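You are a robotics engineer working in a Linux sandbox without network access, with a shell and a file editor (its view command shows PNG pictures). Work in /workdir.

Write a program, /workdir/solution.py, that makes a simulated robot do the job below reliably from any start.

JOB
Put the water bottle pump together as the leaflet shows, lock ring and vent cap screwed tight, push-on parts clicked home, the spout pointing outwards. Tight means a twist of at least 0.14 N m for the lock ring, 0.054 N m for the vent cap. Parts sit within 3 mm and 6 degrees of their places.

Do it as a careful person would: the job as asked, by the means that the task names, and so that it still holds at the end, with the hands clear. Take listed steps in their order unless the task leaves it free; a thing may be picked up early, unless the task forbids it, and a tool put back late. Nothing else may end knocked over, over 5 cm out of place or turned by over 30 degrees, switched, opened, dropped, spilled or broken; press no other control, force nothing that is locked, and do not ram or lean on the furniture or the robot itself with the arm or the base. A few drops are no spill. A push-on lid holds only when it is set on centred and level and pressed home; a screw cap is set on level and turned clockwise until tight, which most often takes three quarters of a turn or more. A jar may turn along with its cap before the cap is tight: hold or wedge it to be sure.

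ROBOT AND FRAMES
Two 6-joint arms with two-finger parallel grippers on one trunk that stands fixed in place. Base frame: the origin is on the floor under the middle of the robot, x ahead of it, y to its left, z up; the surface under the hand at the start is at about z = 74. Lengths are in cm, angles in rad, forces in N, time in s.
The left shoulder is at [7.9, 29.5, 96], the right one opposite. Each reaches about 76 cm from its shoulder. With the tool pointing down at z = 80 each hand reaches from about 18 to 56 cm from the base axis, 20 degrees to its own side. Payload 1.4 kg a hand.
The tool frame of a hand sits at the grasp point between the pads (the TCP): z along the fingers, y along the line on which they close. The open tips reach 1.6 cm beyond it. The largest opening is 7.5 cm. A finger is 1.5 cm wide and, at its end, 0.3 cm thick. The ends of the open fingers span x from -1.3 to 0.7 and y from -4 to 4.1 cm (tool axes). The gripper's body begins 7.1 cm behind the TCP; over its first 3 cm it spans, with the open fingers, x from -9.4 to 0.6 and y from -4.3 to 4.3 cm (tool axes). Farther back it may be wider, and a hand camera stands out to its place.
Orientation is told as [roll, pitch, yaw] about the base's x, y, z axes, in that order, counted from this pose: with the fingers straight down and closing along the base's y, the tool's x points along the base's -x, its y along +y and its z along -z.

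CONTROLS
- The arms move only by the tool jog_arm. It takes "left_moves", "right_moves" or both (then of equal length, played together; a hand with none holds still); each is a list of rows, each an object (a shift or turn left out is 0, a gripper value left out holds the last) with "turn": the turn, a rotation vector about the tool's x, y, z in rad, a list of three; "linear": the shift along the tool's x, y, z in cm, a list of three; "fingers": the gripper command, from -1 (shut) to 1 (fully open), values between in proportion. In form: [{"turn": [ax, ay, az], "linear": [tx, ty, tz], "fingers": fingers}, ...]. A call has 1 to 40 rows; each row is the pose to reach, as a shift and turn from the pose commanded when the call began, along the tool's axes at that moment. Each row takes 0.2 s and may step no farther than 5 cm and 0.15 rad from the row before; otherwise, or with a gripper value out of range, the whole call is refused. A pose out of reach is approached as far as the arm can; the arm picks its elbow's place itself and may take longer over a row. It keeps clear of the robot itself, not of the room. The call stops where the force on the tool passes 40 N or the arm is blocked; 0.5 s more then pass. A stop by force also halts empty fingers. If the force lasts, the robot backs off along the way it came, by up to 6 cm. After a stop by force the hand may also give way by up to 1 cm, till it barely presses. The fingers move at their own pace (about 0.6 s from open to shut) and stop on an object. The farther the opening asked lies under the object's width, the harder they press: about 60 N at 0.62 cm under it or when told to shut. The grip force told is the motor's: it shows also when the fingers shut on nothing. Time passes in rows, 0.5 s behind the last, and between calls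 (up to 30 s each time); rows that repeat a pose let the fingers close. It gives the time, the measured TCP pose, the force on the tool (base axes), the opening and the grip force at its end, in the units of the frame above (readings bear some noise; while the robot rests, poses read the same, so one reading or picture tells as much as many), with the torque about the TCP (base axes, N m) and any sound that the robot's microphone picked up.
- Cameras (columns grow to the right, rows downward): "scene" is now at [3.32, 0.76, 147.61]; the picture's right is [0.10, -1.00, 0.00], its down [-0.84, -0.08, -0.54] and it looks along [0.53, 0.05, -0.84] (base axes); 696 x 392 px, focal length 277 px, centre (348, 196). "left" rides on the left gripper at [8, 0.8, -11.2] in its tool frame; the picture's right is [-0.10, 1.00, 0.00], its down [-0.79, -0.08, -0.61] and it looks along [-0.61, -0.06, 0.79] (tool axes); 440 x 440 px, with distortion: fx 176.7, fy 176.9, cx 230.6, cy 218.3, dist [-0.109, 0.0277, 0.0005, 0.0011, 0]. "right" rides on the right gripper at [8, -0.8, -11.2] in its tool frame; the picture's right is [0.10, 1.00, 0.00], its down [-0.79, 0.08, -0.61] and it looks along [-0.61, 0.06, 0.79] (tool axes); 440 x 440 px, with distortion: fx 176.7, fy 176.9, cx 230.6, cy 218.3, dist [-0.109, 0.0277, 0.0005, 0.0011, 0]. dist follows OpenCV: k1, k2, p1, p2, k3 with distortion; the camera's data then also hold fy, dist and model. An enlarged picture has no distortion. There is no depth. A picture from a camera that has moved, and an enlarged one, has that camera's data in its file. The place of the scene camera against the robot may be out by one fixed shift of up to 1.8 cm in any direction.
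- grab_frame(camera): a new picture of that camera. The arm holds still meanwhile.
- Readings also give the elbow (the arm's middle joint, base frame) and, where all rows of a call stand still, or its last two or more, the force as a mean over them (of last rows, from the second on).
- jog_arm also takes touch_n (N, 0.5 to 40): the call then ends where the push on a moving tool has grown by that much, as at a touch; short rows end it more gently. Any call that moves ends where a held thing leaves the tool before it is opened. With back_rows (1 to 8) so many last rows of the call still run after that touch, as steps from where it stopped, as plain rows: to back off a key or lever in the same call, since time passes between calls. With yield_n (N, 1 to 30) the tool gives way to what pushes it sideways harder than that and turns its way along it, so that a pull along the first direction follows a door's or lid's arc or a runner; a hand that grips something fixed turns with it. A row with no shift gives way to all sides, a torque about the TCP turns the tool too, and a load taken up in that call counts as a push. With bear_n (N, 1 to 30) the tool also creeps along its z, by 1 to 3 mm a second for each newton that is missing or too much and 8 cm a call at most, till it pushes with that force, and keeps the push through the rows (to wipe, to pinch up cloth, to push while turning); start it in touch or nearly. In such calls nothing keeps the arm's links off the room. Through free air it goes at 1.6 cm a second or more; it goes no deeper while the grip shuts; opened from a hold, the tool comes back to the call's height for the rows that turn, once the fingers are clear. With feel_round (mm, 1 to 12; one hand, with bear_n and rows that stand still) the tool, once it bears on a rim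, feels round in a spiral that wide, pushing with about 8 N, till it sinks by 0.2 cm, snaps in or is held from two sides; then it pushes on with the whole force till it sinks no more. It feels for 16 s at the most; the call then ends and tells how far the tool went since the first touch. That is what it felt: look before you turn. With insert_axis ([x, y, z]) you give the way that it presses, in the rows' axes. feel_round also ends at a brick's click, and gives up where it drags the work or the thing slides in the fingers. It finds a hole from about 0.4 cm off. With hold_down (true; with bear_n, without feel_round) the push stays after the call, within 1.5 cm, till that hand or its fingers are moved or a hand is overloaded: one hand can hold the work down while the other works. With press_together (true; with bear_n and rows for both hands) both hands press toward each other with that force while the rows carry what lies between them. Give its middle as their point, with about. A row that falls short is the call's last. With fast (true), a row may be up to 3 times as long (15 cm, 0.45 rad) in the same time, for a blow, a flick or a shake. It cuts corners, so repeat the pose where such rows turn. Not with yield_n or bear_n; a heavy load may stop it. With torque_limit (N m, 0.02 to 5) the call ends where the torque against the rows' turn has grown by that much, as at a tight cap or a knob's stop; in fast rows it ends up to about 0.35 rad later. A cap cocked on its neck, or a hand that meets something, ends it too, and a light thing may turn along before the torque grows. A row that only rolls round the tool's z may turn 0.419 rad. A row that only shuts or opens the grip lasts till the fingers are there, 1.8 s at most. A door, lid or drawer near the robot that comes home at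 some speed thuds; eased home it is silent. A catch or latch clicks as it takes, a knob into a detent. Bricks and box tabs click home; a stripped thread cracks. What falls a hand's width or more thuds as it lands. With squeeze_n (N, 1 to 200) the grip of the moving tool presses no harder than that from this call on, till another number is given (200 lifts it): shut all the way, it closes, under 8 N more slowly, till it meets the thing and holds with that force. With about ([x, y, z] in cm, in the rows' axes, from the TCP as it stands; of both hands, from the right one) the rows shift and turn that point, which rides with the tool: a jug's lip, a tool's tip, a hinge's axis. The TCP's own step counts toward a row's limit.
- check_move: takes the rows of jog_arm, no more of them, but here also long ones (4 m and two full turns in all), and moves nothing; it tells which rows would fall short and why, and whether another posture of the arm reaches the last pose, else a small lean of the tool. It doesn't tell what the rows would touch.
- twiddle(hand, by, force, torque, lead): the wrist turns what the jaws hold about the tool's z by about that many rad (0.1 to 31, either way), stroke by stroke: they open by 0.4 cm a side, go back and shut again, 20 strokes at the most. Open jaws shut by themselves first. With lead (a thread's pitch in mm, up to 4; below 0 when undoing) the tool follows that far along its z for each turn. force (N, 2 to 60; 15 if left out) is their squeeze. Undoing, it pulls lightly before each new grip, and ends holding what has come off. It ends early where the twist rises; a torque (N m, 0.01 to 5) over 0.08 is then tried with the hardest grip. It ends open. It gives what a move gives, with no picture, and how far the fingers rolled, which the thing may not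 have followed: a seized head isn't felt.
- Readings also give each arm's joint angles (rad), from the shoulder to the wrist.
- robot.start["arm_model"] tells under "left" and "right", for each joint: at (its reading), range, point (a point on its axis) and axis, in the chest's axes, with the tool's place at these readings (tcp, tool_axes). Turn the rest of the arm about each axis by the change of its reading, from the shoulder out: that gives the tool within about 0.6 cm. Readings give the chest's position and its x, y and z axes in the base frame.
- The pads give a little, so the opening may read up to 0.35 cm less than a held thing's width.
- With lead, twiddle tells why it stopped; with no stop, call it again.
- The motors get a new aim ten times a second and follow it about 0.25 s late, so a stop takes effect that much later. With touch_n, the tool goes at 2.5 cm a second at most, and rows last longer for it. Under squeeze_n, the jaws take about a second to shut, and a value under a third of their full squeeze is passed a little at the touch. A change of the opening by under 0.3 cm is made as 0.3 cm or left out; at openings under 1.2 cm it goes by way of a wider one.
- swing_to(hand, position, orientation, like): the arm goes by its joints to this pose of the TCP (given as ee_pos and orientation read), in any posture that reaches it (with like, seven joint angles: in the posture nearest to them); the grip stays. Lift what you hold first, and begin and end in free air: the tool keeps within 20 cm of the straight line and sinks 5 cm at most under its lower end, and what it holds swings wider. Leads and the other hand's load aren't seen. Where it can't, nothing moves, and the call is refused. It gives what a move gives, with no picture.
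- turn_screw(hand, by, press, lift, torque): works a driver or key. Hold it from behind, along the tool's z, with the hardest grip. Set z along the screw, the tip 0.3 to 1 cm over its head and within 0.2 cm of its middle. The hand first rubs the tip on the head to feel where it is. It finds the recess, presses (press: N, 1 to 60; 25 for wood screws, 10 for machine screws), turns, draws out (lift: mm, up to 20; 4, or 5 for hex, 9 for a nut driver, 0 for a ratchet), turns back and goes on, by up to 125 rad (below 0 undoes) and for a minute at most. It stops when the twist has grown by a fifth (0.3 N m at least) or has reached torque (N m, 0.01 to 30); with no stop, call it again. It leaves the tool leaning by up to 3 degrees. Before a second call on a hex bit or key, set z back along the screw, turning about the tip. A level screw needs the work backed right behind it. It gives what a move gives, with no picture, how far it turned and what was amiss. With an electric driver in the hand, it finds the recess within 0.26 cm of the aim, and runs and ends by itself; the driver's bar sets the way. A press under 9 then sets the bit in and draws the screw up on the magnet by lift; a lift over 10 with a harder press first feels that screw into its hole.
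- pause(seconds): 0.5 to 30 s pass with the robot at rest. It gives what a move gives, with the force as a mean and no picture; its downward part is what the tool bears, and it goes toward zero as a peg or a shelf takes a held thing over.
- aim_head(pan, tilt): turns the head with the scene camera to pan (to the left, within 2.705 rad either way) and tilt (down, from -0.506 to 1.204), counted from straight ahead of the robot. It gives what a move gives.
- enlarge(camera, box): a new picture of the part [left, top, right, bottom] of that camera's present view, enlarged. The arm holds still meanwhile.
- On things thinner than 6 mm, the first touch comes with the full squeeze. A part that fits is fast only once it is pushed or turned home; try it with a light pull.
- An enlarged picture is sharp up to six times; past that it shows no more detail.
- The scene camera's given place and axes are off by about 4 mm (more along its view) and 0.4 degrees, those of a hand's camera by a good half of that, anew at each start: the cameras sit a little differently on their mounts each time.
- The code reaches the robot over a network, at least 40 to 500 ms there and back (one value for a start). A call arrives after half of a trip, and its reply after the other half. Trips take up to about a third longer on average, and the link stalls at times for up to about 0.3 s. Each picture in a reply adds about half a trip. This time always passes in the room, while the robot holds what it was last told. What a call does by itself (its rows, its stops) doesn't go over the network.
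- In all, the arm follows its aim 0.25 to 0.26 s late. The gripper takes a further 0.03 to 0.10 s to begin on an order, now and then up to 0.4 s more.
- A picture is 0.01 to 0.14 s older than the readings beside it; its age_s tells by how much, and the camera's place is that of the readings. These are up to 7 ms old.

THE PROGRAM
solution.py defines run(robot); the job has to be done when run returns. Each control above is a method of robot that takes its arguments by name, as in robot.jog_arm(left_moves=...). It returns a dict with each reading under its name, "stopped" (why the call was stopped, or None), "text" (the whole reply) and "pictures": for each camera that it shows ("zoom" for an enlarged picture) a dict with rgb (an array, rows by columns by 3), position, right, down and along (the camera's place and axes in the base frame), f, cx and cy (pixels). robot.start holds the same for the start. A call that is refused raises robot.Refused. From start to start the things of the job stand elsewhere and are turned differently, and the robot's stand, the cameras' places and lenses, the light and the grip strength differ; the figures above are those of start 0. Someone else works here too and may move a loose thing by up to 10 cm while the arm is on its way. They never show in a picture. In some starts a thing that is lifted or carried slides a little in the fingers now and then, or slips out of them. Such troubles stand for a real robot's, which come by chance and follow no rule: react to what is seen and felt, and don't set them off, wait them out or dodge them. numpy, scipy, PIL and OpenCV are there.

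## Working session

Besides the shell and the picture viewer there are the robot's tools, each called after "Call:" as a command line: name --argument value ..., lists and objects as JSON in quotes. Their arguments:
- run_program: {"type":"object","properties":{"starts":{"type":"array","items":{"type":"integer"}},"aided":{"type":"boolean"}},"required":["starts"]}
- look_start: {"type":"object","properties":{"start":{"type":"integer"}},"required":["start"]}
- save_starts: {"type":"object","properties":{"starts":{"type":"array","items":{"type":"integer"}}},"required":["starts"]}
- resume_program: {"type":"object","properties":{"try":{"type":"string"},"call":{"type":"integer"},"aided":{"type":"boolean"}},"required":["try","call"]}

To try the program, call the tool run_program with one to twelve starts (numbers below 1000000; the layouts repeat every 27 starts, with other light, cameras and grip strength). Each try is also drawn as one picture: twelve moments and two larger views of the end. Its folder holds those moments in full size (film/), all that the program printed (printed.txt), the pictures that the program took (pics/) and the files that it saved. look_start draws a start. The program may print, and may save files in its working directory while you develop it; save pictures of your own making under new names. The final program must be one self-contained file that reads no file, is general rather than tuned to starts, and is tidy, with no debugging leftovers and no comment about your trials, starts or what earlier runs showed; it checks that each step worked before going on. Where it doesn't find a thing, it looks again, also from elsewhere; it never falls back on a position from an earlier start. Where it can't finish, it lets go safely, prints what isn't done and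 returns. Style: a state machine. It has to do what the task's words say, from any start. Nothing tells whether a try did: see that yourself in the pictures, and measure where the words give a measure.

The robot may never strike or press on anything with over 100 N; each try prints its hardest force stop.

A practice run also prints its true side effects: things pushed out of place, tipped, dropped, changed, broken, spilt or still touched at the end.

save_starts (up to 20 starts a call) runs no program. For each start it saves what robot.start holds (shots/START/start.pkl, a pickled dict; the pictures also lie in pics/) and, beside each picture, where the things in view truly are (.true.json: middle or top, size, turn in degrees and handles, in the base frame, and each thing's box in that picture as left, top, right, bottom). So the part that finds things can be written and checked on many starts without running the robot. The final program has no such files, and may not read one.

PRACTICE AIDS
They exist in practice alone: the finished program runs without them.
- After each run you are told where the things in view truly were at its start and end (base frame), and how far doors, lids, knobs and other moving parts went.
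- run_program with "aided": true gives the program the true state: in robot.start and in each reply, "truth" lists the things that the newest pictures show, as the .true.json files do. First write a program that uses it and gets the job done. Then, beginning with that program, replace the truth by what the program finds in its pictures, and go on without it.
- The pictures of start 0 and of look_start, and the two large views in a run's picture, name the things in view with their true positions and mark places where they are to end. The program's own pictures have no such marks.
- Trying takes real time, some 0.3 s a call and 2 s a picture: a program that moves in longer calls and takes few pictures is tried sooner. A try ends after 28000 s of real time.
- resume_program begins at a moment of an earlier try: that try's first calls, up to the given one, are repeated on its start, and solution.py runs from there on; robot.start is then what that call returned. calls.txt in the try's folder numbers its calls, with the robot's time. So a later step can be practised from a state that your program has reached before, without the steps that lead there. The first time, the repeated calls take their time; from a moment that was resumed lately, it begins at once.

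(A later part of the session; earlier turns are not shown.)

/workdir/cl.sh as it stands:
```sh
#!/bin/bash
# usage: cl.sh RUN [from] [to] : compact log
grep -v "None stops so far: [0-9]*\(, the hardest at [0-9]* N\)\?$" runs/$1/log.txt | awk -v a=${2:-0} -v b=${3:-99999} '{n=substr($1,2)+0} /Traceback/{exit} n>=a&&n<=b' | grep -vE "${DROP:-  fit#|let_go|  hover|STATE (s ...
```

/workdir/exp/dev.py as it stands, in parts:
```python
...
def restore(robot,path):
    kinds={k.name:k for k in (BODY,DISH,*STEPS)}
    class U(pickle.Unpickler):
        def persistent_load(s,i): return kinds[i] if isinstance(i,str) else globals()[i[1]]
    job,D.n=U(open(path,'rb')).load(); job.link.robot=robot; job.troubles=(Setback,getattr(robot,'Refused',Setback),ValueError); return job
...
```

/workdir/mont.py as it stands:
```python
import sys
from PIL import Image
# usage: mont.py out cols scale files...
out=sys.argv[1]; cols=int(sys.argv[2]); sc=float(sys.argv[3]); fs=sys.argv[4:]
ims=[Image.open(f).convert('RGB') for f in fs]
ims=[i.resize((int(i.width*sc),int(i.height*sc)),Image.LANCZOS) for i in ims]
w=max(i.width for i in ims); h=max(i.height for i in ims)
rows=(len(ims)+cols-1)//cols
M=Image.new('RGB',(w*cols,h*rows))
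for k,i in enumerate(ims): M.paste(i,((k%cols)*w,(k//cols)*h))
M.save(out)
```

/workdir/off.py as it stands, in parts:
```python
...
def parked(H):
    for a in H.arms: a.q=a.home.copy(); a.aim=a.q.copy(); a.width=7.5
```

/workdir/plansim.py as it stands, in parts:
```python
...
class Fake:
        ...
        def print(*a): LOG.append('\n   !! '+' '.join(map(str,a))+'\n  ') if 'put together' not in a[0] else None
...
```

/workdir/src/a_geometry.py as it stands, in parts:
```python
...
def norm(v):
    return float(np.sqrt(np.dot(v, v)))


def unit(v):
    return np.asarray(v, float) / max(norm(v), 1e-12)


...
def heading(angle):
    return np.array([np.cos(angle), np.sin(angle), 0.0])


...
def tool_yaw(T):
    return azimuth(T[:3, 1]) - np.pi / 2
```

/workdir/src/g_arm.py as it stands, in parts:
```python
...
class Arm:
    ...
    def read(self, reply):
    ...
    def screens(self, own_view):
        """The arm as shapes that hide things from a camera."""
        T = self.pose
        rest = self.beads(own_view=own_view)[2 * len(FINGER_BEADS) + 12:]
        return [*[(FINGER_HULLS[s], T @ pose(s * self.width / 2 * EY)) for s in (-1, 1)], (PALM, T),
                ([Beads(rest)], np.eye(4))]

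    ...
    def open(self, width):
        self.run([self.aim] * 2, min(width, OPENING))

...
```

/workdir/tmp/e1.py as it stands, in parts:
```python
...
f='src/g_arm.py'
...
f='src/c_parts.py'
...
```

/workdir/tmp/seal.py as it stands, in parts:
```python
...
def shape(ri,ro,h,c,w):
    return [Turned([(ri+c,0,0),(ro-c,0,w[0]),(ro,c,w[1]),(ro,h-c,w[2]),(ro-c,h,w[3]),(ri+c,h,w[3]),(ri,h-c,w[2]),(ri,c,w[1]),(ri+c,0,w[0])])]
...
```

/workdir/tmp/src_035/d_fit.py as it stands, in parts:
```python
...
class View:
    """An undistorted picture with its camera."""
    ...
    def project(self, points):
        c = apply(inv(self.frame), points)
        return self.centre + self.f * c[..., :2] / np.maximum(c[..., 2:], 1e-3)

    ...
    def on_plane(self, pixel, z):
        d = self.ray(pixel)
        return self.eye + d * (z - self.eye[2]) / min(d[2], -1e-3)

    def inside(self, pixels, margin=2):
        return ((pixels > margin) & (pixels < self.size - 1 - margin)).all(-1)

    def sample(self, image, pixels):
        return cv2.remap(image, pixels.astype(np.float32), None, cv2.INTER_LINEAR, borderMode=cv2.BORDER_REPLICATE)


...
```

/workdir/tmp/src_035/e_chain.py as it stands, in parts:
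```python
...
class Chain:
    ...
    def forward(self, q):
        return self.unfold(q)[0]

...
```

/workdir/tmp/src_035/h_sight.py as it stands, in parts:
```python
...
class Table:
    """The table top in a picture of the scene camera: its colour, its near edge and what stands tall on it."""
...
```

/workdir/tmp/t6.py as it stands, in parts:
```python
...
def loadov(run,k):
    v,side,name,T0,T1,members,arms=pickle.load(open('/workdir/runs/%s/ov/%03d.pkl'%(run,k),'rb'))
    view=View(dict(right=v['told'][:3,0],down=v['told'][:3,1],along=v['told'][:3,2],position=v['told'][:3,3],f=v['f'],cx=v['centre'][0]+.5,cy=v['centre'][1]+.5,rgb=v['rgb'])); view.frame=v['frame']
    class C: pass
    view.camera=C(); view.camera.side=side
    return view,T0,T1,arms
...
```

View /workdir/shots/8/pics/000_scene.png

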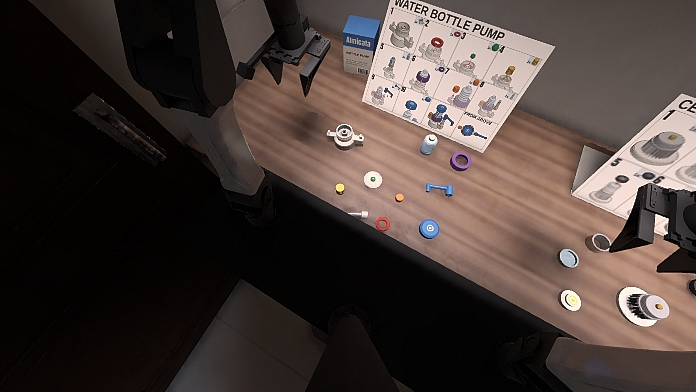

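```bash
cd /workdir; python - <<'E'
import cv2,numpy as np,json
a=cv2.imread('runs/036_start8/pics/005_zoom.png'); print(a.shape)
a=(255*(a/255.)**.5).astype(np.uint8)
b=cv2.imread('runs/036_start8/film/05_67s.png'); print(b.shape)
b=cv2.resize(b,(a.shape[1],int(b.shape[0]*a.shape[1]/b.shape[1])))
cv2.imwrite('tmp/m.png',np.vstack([a,b]))
for t in json.load(open('shots/8/pics/000_scene.true.json'))['things']: print(t)
E
```

```text
(392, 696, 3)
(400, 640, 3)
{'name': 'pump body', 'centre': [39.8, 26.7, 76.9], 'size': [11.5, 6.8, 5.8], 'yaw': -71.0, 'tilt': 0, 'foot_top_z': [74.0, 79.8], 'box': [327, 124, 364, 151]}
{'name': 'seal ring', 'centre': [21.6, 4.2, 74.4], 'size': [4.0, 4.0, 0.8], 'yaw': 143.0, 'tilt': 0, 'foot_top_z': [74.0, 74.8], 'box': [376, 217, 390, 231]}
{'name': 'valve ball', 'centre': [32.0, 12.8, 75.2], 'size': [1.6, 1.6, 1.6], 'yaw': -128.0, 'tilt': 0, 'foot_top_z': [74.4, 76.0]}
{'name': 'bellows', 'centre': [49.6, 3.3, 77.6], 'size': [4.0, 4.0, 7.2], 'yaw': 66.0, 'tilt': 0, 'foot_top_z': [74.0, 81.2], 'box': [420, 135, 438, 156]}
{'name': 'valve cage', 'centre': [24.4, 19.5, 75.3], 'size': [2.6, 2.6, 2.6], 'yaw': -167.0, 'tilt': 0, 'foot_top_z': [74.0, 76.6], 'box': [336, 184, 345, 195]}
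{'name': 'lock ring', 'centre': [50.4, -7.4, 74.9], 'size': [5.8, 5.8, 1.9], 'yaw': -119.0, 'tilt': 0, 'foot_top_z': [74.0, 75.9], 'box': [450, 152, 471, 172]}
{'name': 'vent cap', 'centre': [30.7, 3.5, 74.8], 'size': [2.2, 2.2, 1.6], 'yaw': 175.0, 'tilt': 0, 'foot_top_z': [74.0, 75.6], 'box': [395, 194, 404, 203]}
{'name': 'riser pipe', 'centre': [20.3, 11.7, 74.8], 'size': [1.9, 1.9, 6.0], 'yaw': -170.0, 'tilt': 94, 'foot_top_z': [73.4, 76.2], 'box': [347, 211, 368, 218]}
{'name': 'spout', 'centre': [38.9, -5.3, 74.8], 'size': [7.6, 1.9, 2.8], 'yaw': 108.0, 'tilt': 90, 'foot_top_z': [73.6, 75.9], 'box': [426, 183, 453, 197]}
{'name': 'press top', 'centre': [26.4, -7.4, 75.0], 'size': [5.2, 5.2, 2.0], 'yaw': 171.0, 'tilt': 0, 'foot_top_z': [74.0, 76.0], 'box': [419, 219, 439, 239]}
{'name': 'frosted lens', 'centre': [37.0, -42.0, 74.8], 'size': [4.7, 4.7, 1.7], 'yaw': -90.0, 'tilt': 0, 'foot_top_z': [74.0, 75.7], 'box': [557, 249, 579, 268]}
{'name': 'new lamp disc', 'centre': [27.0, -45.0, 74.9], 'size': [4.7, 4.7, 1.8], 'yaw': -90.0, 'tilt': 0, 'foot_top_z': [74.0, 75.8], 'box': [558, 290, 581, 311]}
{'name': 'reflector', 'centre': [45.0, -48.0, 75.2], 'size': [4.7, 4.7, 2.4], 'yaw': -90.0, 'tilt': 0, 'foot_top_z': [74.0, 76.4], 'box': [585, 234, 611, 253]}
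{'name': 'spot lamp base', 'centre': [34.0, -60.0, 76.9], 'size': [9.0, 9.0, 5.8], 'yaw': -90.0, 'tilt': 0, 'foot_top_z': [74.0, 79.8], 'box': [616, 287, 669, 327]}
{'name': 'small dish', 'centre': [32.0, 12.8, 74.5], 'size': [5.4, 5.3, 1.1], 'yaw': -128.0, 'tilt': 0, 'foot_top_z': [74.0, 75.1], 'box': [364, 171, 382, 188]}
{'name': 'pump carton', 'centre': [70.0, 38.0, 81.5], 'size': [10.0, 8.0, 15.0], 'yaw': -76.0, 'tilt': 0, 'foot_top_z': [74.0, 89.0], 'box': [343, 15, 381, 77]}
```

View /workdir/tmp/m.png

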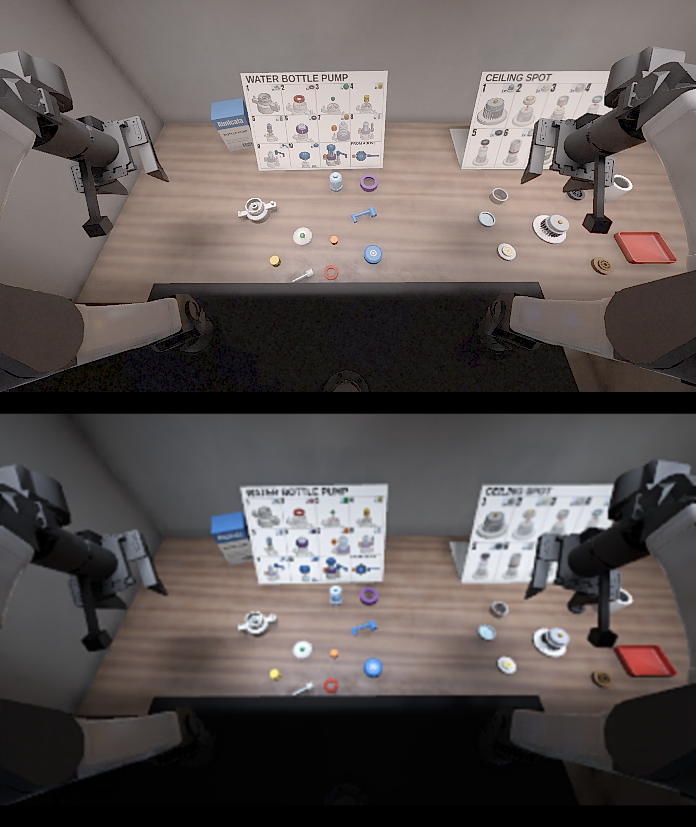

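```bash
cd /workdir; cat off.py; cat tmp/t6.py; cat > tmp/t20.py <<'E'
from off import *
import json,cv2
def pic(p):
    j=json.load(open(p+'.json')); j['rgb']=cv2.imread(p+'.png')[:,:,::-1]; return j
for run in ('036_start8','036_start9','036_start10','036_start12'):
    v=View(pic('runs/%s/pics/005_zoom'%run)); print(run,v.eye)
    g=v.rgb.astype(float).mean(2)
    if run=='036_start8':
        for z in (92,94,96,98):
            print(z,v.on_plane((155,283),z),v.on_plane((540,283),z),v.on_plane((348,283),z))
        print(v.on_plane((348,283),74))
    t=Table(v,[]); print(t.inward,t.edge)
E
PYTHONPATH=. python tmp/t20.py
```

```text
import glob,os
_src=''.join(open(f).read() for f in sorted(glob.glob('/workdir/src/*.py')))+open('/workdir/exp/dev.py').read()
exec(compile(_src,'all','exec'),globals())
os.makedirs('/workdir/tmp/o',exist_ok=True); os.chdir('/workdir/tmp/o'); D=Dev()
def parked(H):
    for a in H.arms: a.q=a.home.copy(); a.aim=a.q.copy(); a.width=7.5
exec(open('/workdir/off.py').read())
def loadov(run,k):
    v,side,name,T0,T1,members,arms=pickle.load(open('/workdir/runs/%s/ov/%03d.pkl'%(run,k),'rb'))
    view=View(dict(right=v['told'][:3,0],down=v['told'][:3,1],along=v['told'][:3,2],position=v['told'][:3,3],f=v['f'],cx=v['centre'][0]+.5,cy=v['centre'][1]+.5,rgb=v['rgb'])); view.frame=v['frame']
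    class C: pass
    view.camera=C(); view.camera.side=side
    return view,T0,T1,arms
if __name__=='__main__':
  for k in (279,280):
    view,T0,T1,arms=loadov('035_start3',k)
    B=T0@inv(lifted(CAP.seat,0.4)); th=[(BODY.shape,np.eye(4))]
    prior=np.linalg.inv(variance(.4,.4,.1,.005,.005,.03))
    best=max((refine(view,th,S,prior,expected=B) for S in [B]+slide(view,th,B,1.0)),key=lambda f:f.score)
    print(best.score,best.count,'peg shift in body frame',B[:3,:3].T@(apply(best.T,(VENT,0,4.3))-apply(B,(VENT,0,4.3))),np.degrees(gap(best.T,B)[3:]),'yaw',np.degrees(azimuth(B[:3,0])))
    D.k=2*k; overlay(view,[(BODY.shape,B)],[],'believed'); D.k+=1; overlay(view,[(BODY.shape,best.T)],[],'fit')Traceback (most recent call last):
  File "/workdir/tmp/t20.py", line 1, in <module>
    from off import *
  File "/workdir/off.py", line 3, in <module>
    exec(compile(_src,'all','exec'),globals())
    ~~~~^^^^^^^^^^^^^^^^^^^^^^^^^^^^^^^^^^^^^^
  File "all", line 5, in <module>
    def parked(H):
    ^^^^^^^^^^
ModuleNotFoundError: No module named 'cv2'
```

```bash
cd /workdir; for r in runs/036_* runs/035_*; do echo $r $(ls $r/pics | wc -l) $(ls $r/pics | head -12 | grep png | tr '\n' ' '); done; ls tmp | head -100; cat ps.sh; cat plansim.py | head -80
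```

```text
runs/036_start10 588 000_left.png 000_right.png 000_scene.png 002_scene.png 006_zoom.png 007_zoom.png
runs/036_start11 574 000_left.png 000_right.png 000_scene.png 002_scene.png 006_zoom.png 007_zoom.png
runs/036_start12 742 000_left.png 000_right.png 000_scene.png 002_scene.png 005_zoom.png 006_zoom.png
runs/036_start14 738 000_left.png 000_right.png 000_scene.png 002_scene.png 005_zoom.png 006_zoom.png
runs/036_start15 600 000_left.png 000_right.png 000_scene.png 002_scene.png 005_zoom.png 006_zoom.png
runs/036_start16 716 000_left.png 000_right.png 000_scene.png 002_scene.png 005_zoom.png 006_zoom.png
runs/036_start8 164 000_left.png 000_right.png 000_scene.png 002_scene.png 005_zoom.png 006_zoom.png
runs/036_start9 696 000_left.png 000_right.png 000_scene.png 002_scene.png 006_zoom.png 007_zoom.png
runs/035_start0 432 000_left.png 000_right.png 000_scene.png 002_scene.png 005_zoom.png 006_zoom.png
runs/035_start1 808 000_left.png 000_right.png 000_scene.png 002_scene.png 005_zoom.png 006_zoom.png
runs/035_start2 230 000_left.png 000_right.png 000_scene.png 002_scene.png 005_zoom.png 006_zoom.png
runs/035_start3 644 000_left.png 000_right.png 000_scene.png 002_scene.png 005_zoom.png 006_zoom.png
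runs/035_start4 580 000_left.png 000_right.png 000_scene.png 002_scene.png 005_zoom.png 006_zoom.png
runs/035_start5 440 000_left.png 000_right.png 000_scene.png 002_scene.png 005_zoom.png 006_zoom.png
runs/035_start6 976 000_left.png 000_right.png 000_scene.png 002_scene.png 005_zoom.png 006_zoom.png
runs/035_start7 460 000_left.png 000_right.png 000_scene.png 002_scene.png 005_zoom.png 006_zoom.png
a.png
a.txt
b.png
b.txt
body.pkl
chk.py
e1.py
e2.py
e3.py
hov.py
kerr_left.pkl
kerr_right.pkl
m.png
o
p.py
p1.py
p2.py
p3.py
pmap.py
ps0.out
ps_a.txt
ps_a0.txt
ps_b.txt
ps_b0.txt
q.py
seal.py
src_035
src_w4
t1.py
t2.py
t20.py
t3.py
t4.py
t5.py
t6.py
t7.py
t8.py
u1.py
u2.py
u3.py
u4.py
#!/bin/bash
# usage: ps.sh seed
export OMP_NUM_THREADS=1 OPENBLAS_NUM_THREADS=1
timeout 560 python plansim.py $1 0 1 2 3 4 5 6 7 8 9 > tmp/ps_a$1.txt 2>&1 &
timeout 560 python plansim.py $1 10 11 12 13 14 15 16 17 18 19 > tmp/ps_b$1.txt 2>&1; wait
cat tmp/ps_a$1.txt tmp/ps_b$1.txt | grep -v '^ *$' | uniq | cut -c1-520
import glob,sys,json,pickle,time,traceback
exec(compile(''.join(open(f).read() for f in sorted(glob.glob('/workdir/src/*.py'))),'all','exec'),globals())
np.set_printoptions(precision=2,suppress=True,linewidth=200)
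cv2.setNumThreads(1)
class Fake:
    class Refused(Exception): pass
    def __init__(s,n): s.start=pickle.load(open('/workdir/shots/%d/start.pkl'%n,'rb'))
    def aim_head(s,**k): return {}
    def grab_frame(s,camera): return s.start
    def enlarge(s,camera,box): return {'pictures':{'zoom':s.start['pictures']['scene']}}
LOG=[]
def follow(s,path,width=None,strains=None,**o):
    s.q=np.array(path[-1]); s.aim=s.q+s.way*.02
    if width is not None: s.width=width; s.grip_force=0
Arm.follow=follow
Arm.hover=lambda s,*a,**k: False
def descend(s,T,point):
    q=s.joints_for(T,0.0)
    if q is None: raise Setback('descend out of reach')
    follow(s,[q])
Arm.descend=descend
Arm.sink=lambda s,T,p,d: follow(s,[s.joints_for(lifted(s.pose,-d),-1)])
def bear(s,p,f): s.link.clicked|=f>15
Arm.bear=bear
def relax(s,width=None):
    s.strain=np.zeros(6)
    if width: s.width=width; s.grip_force=0
Arm.relax=relax
def open_(s,w): s.width=min(w,OPENING); s.grip_force=0
Arm.open=open_
def shut(s,f): s.width=s.load and s.width or s.expect; s.grip_force=20
Arm.shut=shut
_reach=Hands.reach
def reach(s,part,g): g.arm.expect=g.width; _reach(s,part,g)
Hands.reach=reach
Sight.look=lambda *a,**k: True
Sight.find=lambda s: None
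def hook(s,arm,place): s.land(arm,lambda: lifted(s.body.pose@place,3))
Fitter.hook=hook
_stroke=Fitter.stroke
def stroke(s,arm,part,lean,a,b,grip):
    t=s.turned; _stroke(s,arm,part,lean,a,b,grip); s.turned=t+6 if grip else 0
    return float(s.turned>THREAD_TURN)
Fitter.stroke=stroke
def note(name,fmt):
    fn=getattr(Job,name)
    def g(s,*a,**k): LOG.append(fmt(s,*a,**k)); return fn(s,*a,**k)
    setattr(Job,name,g)
short=lambda k:k.name.split()[-1] if k is not SEAL else 'seal'
note('take',lambda s,p,g:'%s:%s%s'%(short(p.kind),g.arm.side[0].upper(),'(%.1f)'%g.slant if g.slant else ''))
note('put_down',lambda s,a,T:'->(%d,%d,%d)'%(*T[:2,3],np.degrees(azimuth(T[:3,0]))))
note('advance',lambda s:'|')
_screw=Job.screw
def screw(s,arm,part): LOG.append('span%.1f'%np.ptp(s.turning(arm,part.kind,s.body.pose)[2])); return _screw(s,arm,part)
Job.screw=screw
def build(n,seed=0):
    rng=np.random.default_rng(n+1000*seed); J=Job(Fake(n)); T={}
    for c in ('scene','left','right'):
        for t in json.load(open('/workdir/shots/%d/pics/000_%s.true.json'%(n,c)))['things']: T[t['name']]=t
    view=J.sight.survey()
    for k,p in J.parts.items():
        if k is BALL: continue
        t=T.get('small dish',T.get('valve ball')) if k is DISH else T[k.name]; c=np.array(t['centre']); yaw=np.radians(t['yaw'])
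        if k is PIPE:
            f=J.sight.identify(view,p,c,J.sight.screens(J.sight.head))
            R=set_down(k,f.T)[:3,:3] if f.score>.5 and abs(f.T[2,2])<.5 and not seed else rot(rng.uniform(0,6.3)*EZ)@k.lying[0][:3,:3]; z=k.lying[0][2,3]
        elif k is SPOUT: L=k.lying[rng.integers(2)]; R=rot(yaw*EZ)@L[:3,:3]; z=L[2,3]
        else: R=rot(yaw*EZ); z=0
        p.rest(pose((*(c-R@k.middle)[:2],TABLE+z),R))
    J.sight.table.account_for(view,[p for p in J.parts.values() if p.parent is None])
    for a in J.arms: follow(a,[a.home],OPENING)
    J.uncalibrated=[]
    return J
def shove(J,p,rng):
    spots,clear=J.free_spots(p); d=np.linalg.norm(spots-p.middle,axis=1); ok=np.flatnonzero((clear>p.kind.radius+1)&(d>6)&(d<10))
    if len(ok): p.rest(pose((spots[rng.choice(ok)]-p.middle)*(1,1,0))@p.pose)
if __name__=='__main__':
    seed=int(sys.argv[1])
    for n in map(int,sys.argv[2:]):
        LOG.clear(); J=build(n,seed); t=time.process_time(); rng=np.random.default_rng(seed*100+n)
```

```bash
cd /workdir; cat > tmp/t21.py <<'E'
exec(open('/workdir/off.py').read())
import json,glob,sys
def pic(p):
    j=json.load(open(p+'.json')); j['rgb']=cv2.imread(p+'.png')[:,:,::-1]; return j
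def first(run):
    return sorted(glob.glob('/workdir/runs/%s/pics/0*_zoom.png'%run))[0][:-4]
RUNS=['035_start%d'%i for i in range(8)]+['036_start%d'%i for i in (8,9,10,11,12,14,15,16)]
if __name__=='__main__':
  ims=[]
  for run in RUNS:
    H=restore(None,sorted(glob.glob('/workdir/runs/%s/cp/*_survey.pkl'%run),key=lambda f:int(f.split('/')[-1].split('_')[0]))[0]); parked(H)
    v=View(pic(first(run))); t=Table(v,H.sight.screens(H.sight.head)); print(run,t.inward,t.edge)
    im=v.sample(v.rgb,v.project(t.cells))[:,:,::-1].copy(); im=(255*(im/255.)**.6).astype(np.uint8)
    im[abs(t.inside(t.cells))<.3]=(0,255,0); im[t.tall&(t.cells[...,0]%2==0)]=(0,0,255)
    im=np.ascontiguousarray(im[::-1,::-1]); cv2.putText(im,run[4:],(3,12),0,.5,(0,255,255),1); ims.append(im)
  cv2.imwrite('/workdir/tmp/m.png',np.vstack([np.hstack(ims[i:i+4]) for i in range(0,16,4)]))
E
python tmp/t21.py
```

```text
035_start0 [1. 0. 0.] 23.25
035_start1 [1. 0. 0.] 30.25
035_start2 [1. 0. 0.] 30.75
035_start3 [1. 0. 0.] 28.75
035_start4 [1. 0. 0.] 30.25
035_start5 [1. 0. 0.] 29.75
035_start6 [1. 0. 0.] 29.25
035_start7 [ 0.71 -0.71  0.  ] 14.25
036_start8 [ 1.   -0.03  0.  ] 39.25
036_start9 [1. 0. 0.] 25.25
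036_start10 [1. 0. 0.] 23.75
036_start11 [ 1.   -0.07  0.  ] 35.25
036_start12 [1. 0. 0.] 28.75
036_start14 [1. 0. 0.] 24.25
036_start15 [1. 0. 0.] 30.25
036_start16 [1. 0. 0.] 23.75
```

View /workdir/tmp/m.png

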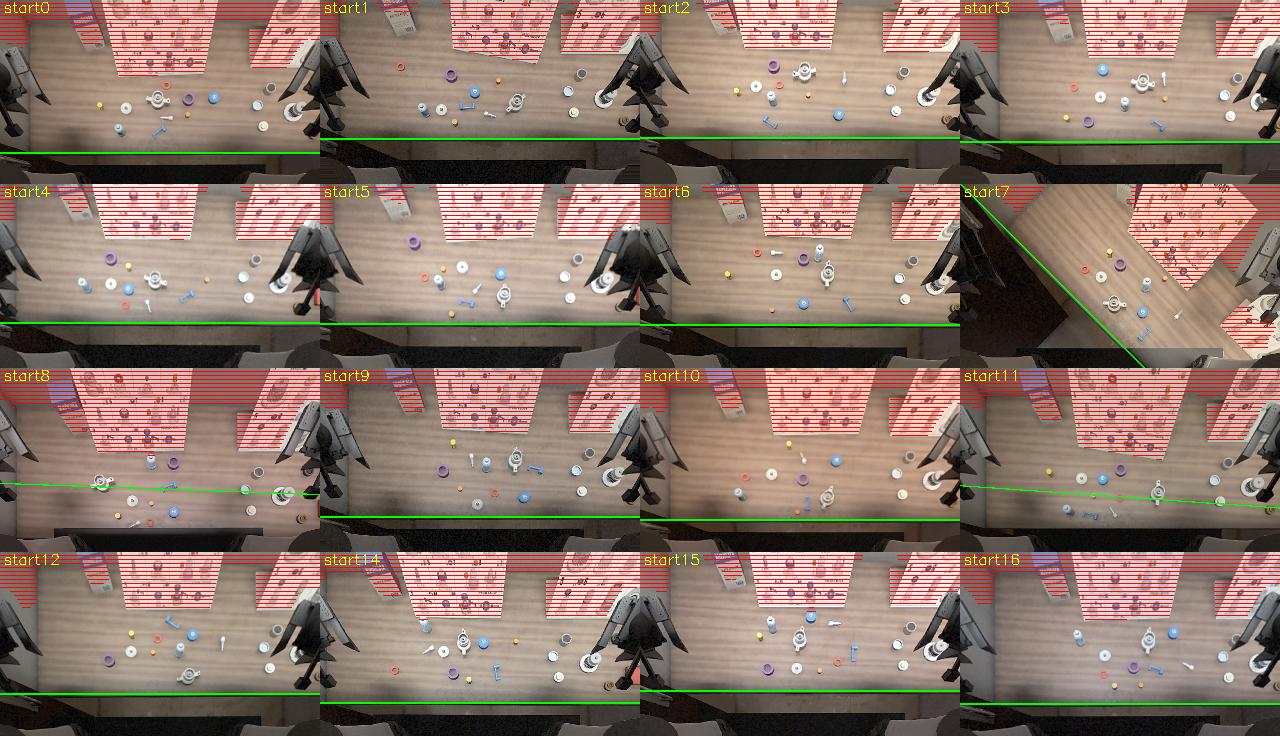

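```bash
cd /workdir; cat > tmp/t22.py <<'E'
exec(open('/workdir/tmp/t21.py').read().split("if __name__")[0])
def near_edge(self, light, seen):
    slope = np.dstack(np.gradient(light))[seen]
    found = []
    for angle in np.radians(np.arange(-56, 57)):
        d = ((self.cells[seen] @ heading(angle) + 100) / self.CELL).astype(int)
        count = np.bincount(d)
        step = np.bincount(d, np.clip(slope @ heading(angle)[:2] / 0.12, -1, 1)) / np.maximum(count, 90)
        distance = (np.arange(len(step)) + 0.5) * self.CELL - 100
        step[distance > 40] = 0
        found += [(step[i], distance[i], angle,count[i]) for i in np.flatnonzero(step == ndimage.maximum_filter1d(step, 7))]
    found.sort(reverse=True); b=found[0]
    print([(round(s,2),d,round(np.degrees(a)),c) for s,d,a,c in found if abs(a-b[2])<.005 and s>.4*b[0]])
    return heading(b[2]),b[1]
Table.near_edge=near_edge
for run in RUNS:
    H=restore(None,sorted(glob.glob('/workdir/runs/%s/cp/*_survey.pkl'%run),key=lambda f:int(f.split('/')[-1].split('_')[0]))[0]); parked(H)
    v=View(pic(first(run))); print(run,end=' '); t=Table(v,H.sight.screens(H.sight.head))
exec(open('/workdir/tmp/t6.py').read().split("if __name__")[0].split('\n',1)[1])
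for k in (35,43,52,60,61,72):
    view,T0,T1,arms=loadov('036_start8',k); print(k,'eye',view.eye,'seal',T0[:3,3],'tcp',arms[0][0][:3,3],'yaw',np.degrees(tool_yaw(arms[0][0])))
    cv2.imwrite('/workdir/tmp/o/c%d.png'%k,(255*(view.rgb[::-1,::-1,::-1]/255.)**.6).astype(np.uint8))
E
python tmp/t22.py 2>&1 | sed 's/np.float64//g; s/np.int64//g'; python mont.py tmp/m.png 6 0.5 tmp/o/c35.png tmp/o/c43.png tmp/o/c52.png tmp/o/c60.png tmp/o/c61.png tmp/o/c72.png; grep -n "def tool_axes" -A12 src/a_geometry.py
```

```text
035_start0 [((1.0), (23.25), 0, (191)), ((0.42), (26.25), 0, (191))]
035_start1 [((1.0), (30.25), 0, (191)), ((0.53), (33.25), 0, (191))]
035_start2 [((1.0), (30.75), 0, (191)), ((0.48), (36.25), 0, (191)), ((0.43), (33.75), 0, (191))]
035_start3 [((1.0), (28.25), 0, (191)), ((0.54), (31.25), 0, (191)), ((0.4), (34.25), 0, (191))]
035_start4 [((1.0), (30.25), 0, (191)), ((1.0), (29.75), 0, (191)), ((0.49), (32.75), 0, (191))]
035_start5 [((1.0), (29.25), 0, (191)), ((0.42), (32.75), 0, (191))]
035_start6 [((1.0), (29.25), 0, (191)), ((1.0), (28.75), 0, (191)), ((0.5), (32.25), 0, (191))]
035_start7 [((1.0), (13.75), -45, (92)), ((0.49), (16.75), -45, (201))]
036_start8 [((0.37), (21.75), -2, (125)), ((0.32), (39.25), -2, (192)), ((0.28), (30.25), -2, (191)), ((0.2), (25.75), -2, (191))]
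036_start9 [((1.0), (25.25), 0, (191)), ((1.0), (24.75), 0, (191)), ((0.43), (29.75), 0, (191))]
036_start10 [((1.0), (23.75), 0, (191))]
036_start11 [((0.54), (21.25), -4, (97)), ((0.46), (26.75), -4, (191)), ((0.28), (30.75), -4, (191)), ((0.24), (38.75), -4, (192)), ((0.23), (35.25), -4, (191))]
036_start12 [((1.0), (28.25), 0, (191)), ((0.53), (31.25), 0, (191)), ((0.4), (33.75), 0, (191))]
036_start14 [((1.0), (24.25), 0, (191)), ((0.43), (27.25), 0, (191))]
036_start15 [((1.0), (30.25), 0, (191)), ((1.0), (29.75), 0, (191)), ((0.49), (33.25), 0, (191)), ((0.43), (35.25), 0, (191))]
036_start16 [((1.0), (23.75), 0, (191)), ((0.44), (26.75), 0, (191))]
35 eye [14.37  1.11 89.98] seal [22.37  4.32 74.  ] tcp [21.68  5.05 78.71] yaw 26.913870709396935
43 eye [15.65 -1.   89.99] seal [22.37  4.25 74.  ] tcp [21.69  4.99 78.72] yaw 43.76866888969712
52 eye [13.9   3.44 90.24] seal [22.39  4.24 74.  ] tcp [21.97  4.96 78.88] yaw 10.169822716850602
60 eye [15.54 -0.98 89.8 ] seal [22.39  4.24 74.  ] tcp [21.69  4.79 78.51] yaw 44.56480356899743
61 eye [16.34 -1.61 87.88] seal [22.38  4.24 74.  ] tcp [22.75  3.75 76.54] yaw 45.8580391923942
72 eye [14.38  1.2  90.44] seal [22.39  4.24 74.  ] tcp [21.74  5.07 79.14] yaw 27.23117293053533
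97:def tool_axes(yaw, lean=0.0):
98-    """Tool axes turned by yaw about the vertical, the fingertips then leant away from the camera's side."""
99-    return rot(heading(yaw - np.pi / 2) * lean) @ rot(EZ * yaw) @ DOWN
100-
101-
102-def tool_yaw(T):
103-    return azimuth(T[:3, 1]) - np.pi / 2
104-
```

View /workdir/tmp/m.png

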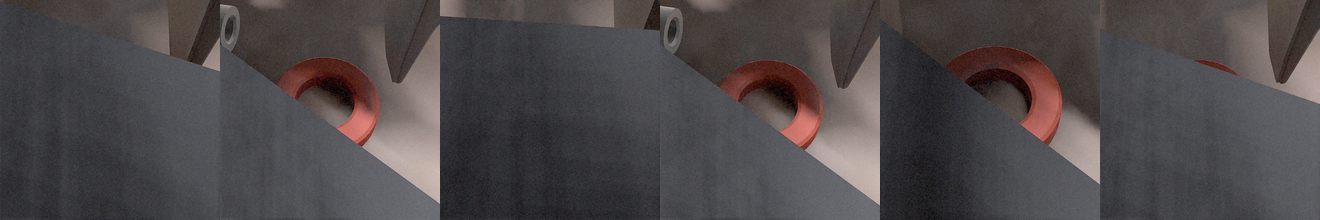

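```bash
cd /workdir; cat > tmp/t23.py <<'E'
exec(open('/workdir/tmp/t6.py').read().split("if __name__")[0])
rows=[]
for k in (35,43,52,60,61,72):
    view,T0,T1,arms=loadov('036_start8',k)
    best=None
    for x in np.arange(15,23,.02):
        p=view.project(np.array([[x,y,80] for y in np.arange(-6,14,.05)])); ok=view.inside(p,8)
        if ok.sum()<30: continue
        p=p[ok]; t=unit(p[-1]-p[0]); n=np.array([t[1],-t[0]])
        g=np.linalg.norm((view.sample(view.planes,(p+4*n)[None])-view.sample(view.planes,(p-4*n)[None]))[0],axis=1).mean()
        best=max(best or (0,0),(g,x))
    e=view.eye; s=(best[1]-e[0])/(80-e[2]); print(k,e,best,[round(e[0]+s*(z-e[2]),2) for z in (76,78,80,82,84,86)])
print('scene',[round(3.16+(19.5-3.16)*(147.42-z)/(147.42-74),2) for z in (76,78,80,82,84,86)])
H=restore(None,'/workdir/runs/036_start8/cp/122_fetch.pkl'); print(H.sight.head.errors)
import pickle
rec=pickle.load(open('/workdir/runs/036_start8/rec.pkl','rb'))
for n,name,k,r,arms in rec:
    if n in (72,73,107,108,109):
        a=H.arms[0]; a.q=arms[0][1]; a.aim=arms[0][0]; T=a.chain.forward(a.aim); print(n,'cam cmd',(T@a.mount)[:3,3],'cam read',(a.chain.forward(a.q)@a.mount)[:3,3],'tcp',T[:3,3])
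E
python tmp/t23.py 2>&1 | sed 's/np.float64//g'
```

```text
35 [14.37  1.11 89.98] (np.float32(16.505009), (21.659999999999858)) [(24.58), (23.12), (21.66), (20.2), (18.74), (17.27)]
43 [15.65 -1.   89.99] (np.float32(52.910477), (19.7599999999999)) [(21.4), (20.58), (19.76), (18.94), (18.12), (17.29)]
52 [13.9   3.44 90.24] (np.float32(21.91107), (22.05999999999985)) [(25.25), (23.65), (22.06), (20.47), (18.87), (17.28)]
60 [15.54 -0.98 89.8 ] (np.float32(51.305855), (19.599999999999902)) [(21.26), (20.43), (19.6), (18.77), (17.94), (17.11)]
61 [16.34 -1.61 87.88] (np.float32(36.35729), (19.899999999999896)) [(21.71), (20.8), (19.9), (19.0), (18.09), (17.19)]
72 [14.38  1.2  90.44] (np.float32(26.444494), (20.839999999999876)) [(23.31), (22.08), (20.84), (19.6), (18.37), (17.13)]
scene [19.05, 18.61, 18.16, 17.72, 17.27, 16.83]
[ 0.17 -0.49 -0.5   0.    0.   -0.  ]
73 cam cmd [15.23 -0.77 86.12] cam read [15.65 -1.07 87.24] tcp [20.87  5.15 75.04]
107 cam cmd [15.49 -0.98 86.41] cam read [15.84 -1.07 87.25] tcp [21.14  4.85 75.29]
108 cam cmd [15.42 -0.91 86.12] cam read [15.83 -1.06 87.24] tcp [21.01  5.02 75.01]
109 cam cmd [15.36 -0.83 85.85] cam read [15.82 -1.05 87.23] tcp [20.88  5.18 74.75]
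```

```bash
cd /workdir; for s in 9 10 11 15; do echo == $s; grep -n -B7 -A1 "TROUBLE" runs/036_start$s/log.txt | grep -v "  hover" | cut -c1-150 | head -24; done; echo; grep -n -B22 -A1 "TROUBLE" runs/036_start16/log.txt | grep -v "fit#" | cut -c1-150
```

```text
== 9
81-[82 127]  leave right
82-[83 129] STATE check seal ring real 66
83-[84 129]   fit#51 r pump body 0.63 714 [-0.04 -0.    0.03] [-0.1  0.1  0.1]
84-[85 129]   fit#52 r seal ring 0.34 318 [ 0.06  0.   -0.02] [-3.   2.2  0. ]
85-[87 132]   fit#53 r pump body 0.64 735 [0.16 0.02 0.07] [ 0.1 -0.2  0. ]
86-[88 132]   fit#54 r seal ring 0.37 513 [0.03 0.19 1.08] [0.5 3.3 0. ]
87-[88 132]  inspect right seal ring -> False
88:[88 132] TROUBLE Lost('the seal ring is not where it was') check
89-[88 132] STATE recover seal ring real 69
== 10
53-[48 60]   fit#36 s bellows 0.78 287 [-0.13 -0.09  0.25] [ 0.2  0.1 -0.1]
54-[49 60]   fit#37 s pump body 0.78 576 [ 0.08 -0.04 -0.16] [-0.1 -0.2  0. ]
55-[49 60]   fit#38 s riser pipe 0.73 115 [ 0.09 -0.13 -0.1 ] [-0.1  0.2 -0.9]
56-[49 60] STATE fetch seal ring real 34
57-[49 60]  station seal ring -> left right
58-[49 60]  take seal ring left 0.00
59-[51 66]   fit#39 l seal ring 0.23 370 [2.86 0.09 0.24] [ 0.7 -0.1  3.2]
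60:[51 66] TROUBLE Lost('the seal ring is not where it was') reach < take < pick < bring < fetch
61-[51 66] STATE recover seal ring real 37
== 11
82-[86 130]  leave right
83-[87 131] STATE check seal ring real 76
84-[88 131]   fit#51 r pump body 0.68 750 [-0.09 -0.01  0.01] [0.1 0.4 0.1]
85-[89 131]   fit#52 r seal ring 0.43 333 [-0.18 -0.16  0.3 ] [-2.5 -3.6  0. ]
86-[91 133]   fit#53 r pump body 0.68 765 [-0.04  0.01 -0.04] [0.1 0.3 0.1]
87-[92 133]   fit#54 r seal ring 0.38 321 [-0.11 -0.11  0.24] [-0.6 -6.6 -0. ]
88-[92 133]  inspect right seal ring -> False
89:[92 133] TROUBLE Lost('the seal ring is not where it was') check
90-[92 133] STATE recover seal ring real 78
--
269-[278 404]   descend [-0.21 -0.03 -0.12  0.07  0.02  1.8 ] F [ -1.   2.   5. -10.   0.  -6.]
270-[280 408]  put_down left 
271-[282 412]   fit#149 l bellows 0.62 638 [ 0.06  0.   -0.03] [0.3 0.3 0.1]
273-[287 420]   descend [ 0.02 -0.45  0.38 -0.77 -0.64  0.05] F [-8. 12.  4.  5.  0. -2.]
274-[289 423]    REPLY jog_arm stopped in row 3 (left hand): the force on the tool passed its limit at 40 N (the readings are from after the stop); th
275:[289 423] TROUBLE Blocked('the left arm stopped in row 3 (left hand): the force on the tool passed its limit at 40 N (the readings are from after 
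276-[289 423] STATE recover bellows real 233
== 15
103-[96 125]   fit#64 s riser pipe 0.73 112 [ 0.02 -0.01 -0.04] [-0.1  0.   0.1]
104-[96 125] STATE fetch seal ring real 73
105-[96 125]  station seal ring -> left
106-[96 125]  take seal ring left 0.00
107-[98 130]   fit#65 l seal ring 0.84 510 [ 0.06  0.11 -0.06] [-0.1  0.1 -0. ]
109-[101 133]   fit#66 l seal ring 0.04 630 [-0.02 -0.   -0.05] [ 0.   0.1 -0. ]
110:[101 133] TROUBLE Lost('the seal ring is not where it was') reach < take < pick < bring < fetch
111-[101 133] STATE recover seal ring real 76

434-[630 1115]   hover l 1 calls; miss [ 0.09 -0.06 -0.05] [-0.   0.2  0.2] up 30 lag [ 5 29  0  0  3 12]
437-[634 1120]   hover l 2 calls; miss [-0.03  0.09  0.03] [ 0.3  0.7 -0.7] up 27 lag [ 4 28 -3  2  6  6]
440-[637 1122]   descend [-0.04 -0.02  0.09  0.01 -0.62  0.65] F [-4.  2.  2. -6.  3. -2.]
441-[641 1126]  lowered to 0.40: beside 0.06 above 0.82 tilt 0.012 F [-2.  2.  4.]
442-[642 1127]  land left 
445-[648 1135]   hover l 3 calls; miss [ 0.02 -0.04 -0.02] [-0.2 -0.  -0.5] up 28 lag [ 5 21 -4 -6 10 -6]
450-[653 1138]   hover l 1 calls; miss [-0.03  0.07  0.02] [-0.2 -0.4  0.8] up 28 lag [ 4 21 -5 -4  5  9]
453-[655 1138]   hover l 0 calls; miss [-0.02  0.07  0.02] [-0.1 -0.5  0.4] up 29 lag [ 4 21 -5 -4  5  9]
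454-[657 1140]   descend [-0.07 -0.07 -0.03  0.17  0.73 -0.3 ] F [-3.  2.  3. -3. 10. -2.]
455-[661 1144]  lowered to 0.40: beside 0.06 above 0.80 tilt 0.012 F [-4.  2.  3.]
456:[662 1146] TROUBLE Setback("the vent cap doesn't go onto its peg") engage < set_on < fit
457-[662 1146] STATE recover vent cap real 927
```

```bash
cd /workdir; R=runs/036_start; python mont.py tmp/m.png 6 0.9 ${R}9/ov/05[1-4].jpg ${R}10/ov/039.jpg ${R}15/ov/066.jpg ${R}11/ov/05[1-4].jpg ${R}15/ov/065.jpg; DROP="fit#|let_go" ./cl.sh 036_start16 560 800 | grep -v hover | head -70
```

```text
571 descend [-0.01  0.    0.07  0.1   0.17 -0.7 ] F [-5.  2.  2.  2. -2.  1.]
575 lowered to 0.40: beside 0.06 above 0.90 tilt 0.000 F [-1.  1.  4.]
576 land left 
597 descend [-0.17  0.09 -0.1   0.36  0.8  -0.29] F [-2.  1.  2.  1. 12. -5.]
601 lowered to 0.40: beside 0.07 above 0.79 tilt 0.005 F [-1.  1.  3.]
602 land left 
637 descend [-0.04 -0.02  0.09  0.01 -0.62  0.65] F [-4.  2.  2. -6.  3. -2.]
641 lowered to 0.40: beside 0.06 above 0.82 tilt 0.012 F [-2.  2.  4.]
642 land left 
657 descend [-0.07 -0.07 -0.03  0.17  0.73 -0.3 ] F [-3.  2.  3. -3. 10. -2.]
661 lowered to 0.40: beside 0.06 above 0.80 tilt 0.012 F [-4.  2.  3.]
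662 TROUBLE Setback("the vent cap doesn't go onto its peg") engage < set_on < fit
662 STATE recover vent cap
672 put_away left
672 put_down left 
679 descend [-0.27  0.   -0.08  0.67  0.15 -0.18] F [-8.  8.  4.  9. -8. -2.]
682 STATE survey vent cap
688 STATE fetch vent cap
688 station vent cap -> left
688 take vent cap left 0.00
699 descend [-0.1   0.03 -0.01  0.19 -0.11  0.08] F [-1.  1.  3. 13.  0.  0.]
701 STATE fit vent cap
702 hold right vent cap
710 descend [-0.07  0.03 -0.07 -0.03  0.16 -0.12] F [-1. -2.  4. -7. 11.  8.]
713 engage left 
713 land left 
725 descend [-0.14 -0.01 -0.05  0.62  0.71  0.34] F [-4.  2.  2.  7. -1.  2.]
729 lowered to 0.40: beside 0.16 above 0.80 tilt 0.008 F [-1.  1.  4.]
730 land left 
749 descend [ 0.07 -0.12  0.03 -0.5   0.63 -1.78] F [-2.  1.  2. -4.  6. -2.]
753 lowered to 0.40: beside 0.18 above 0.90 tilt 0.014 F [-3.  2.  4.]
754 land left 
777 descend [ 0.01 -0.11  0.08  0.82 -0.04  0.02] F [-1.  0.  3.  0.  8. -2.]
781 lowered to 0.40: beside 0.15 above 0.93 tilt 0.014 F [-1.  1.  4.]
782 land left 
```

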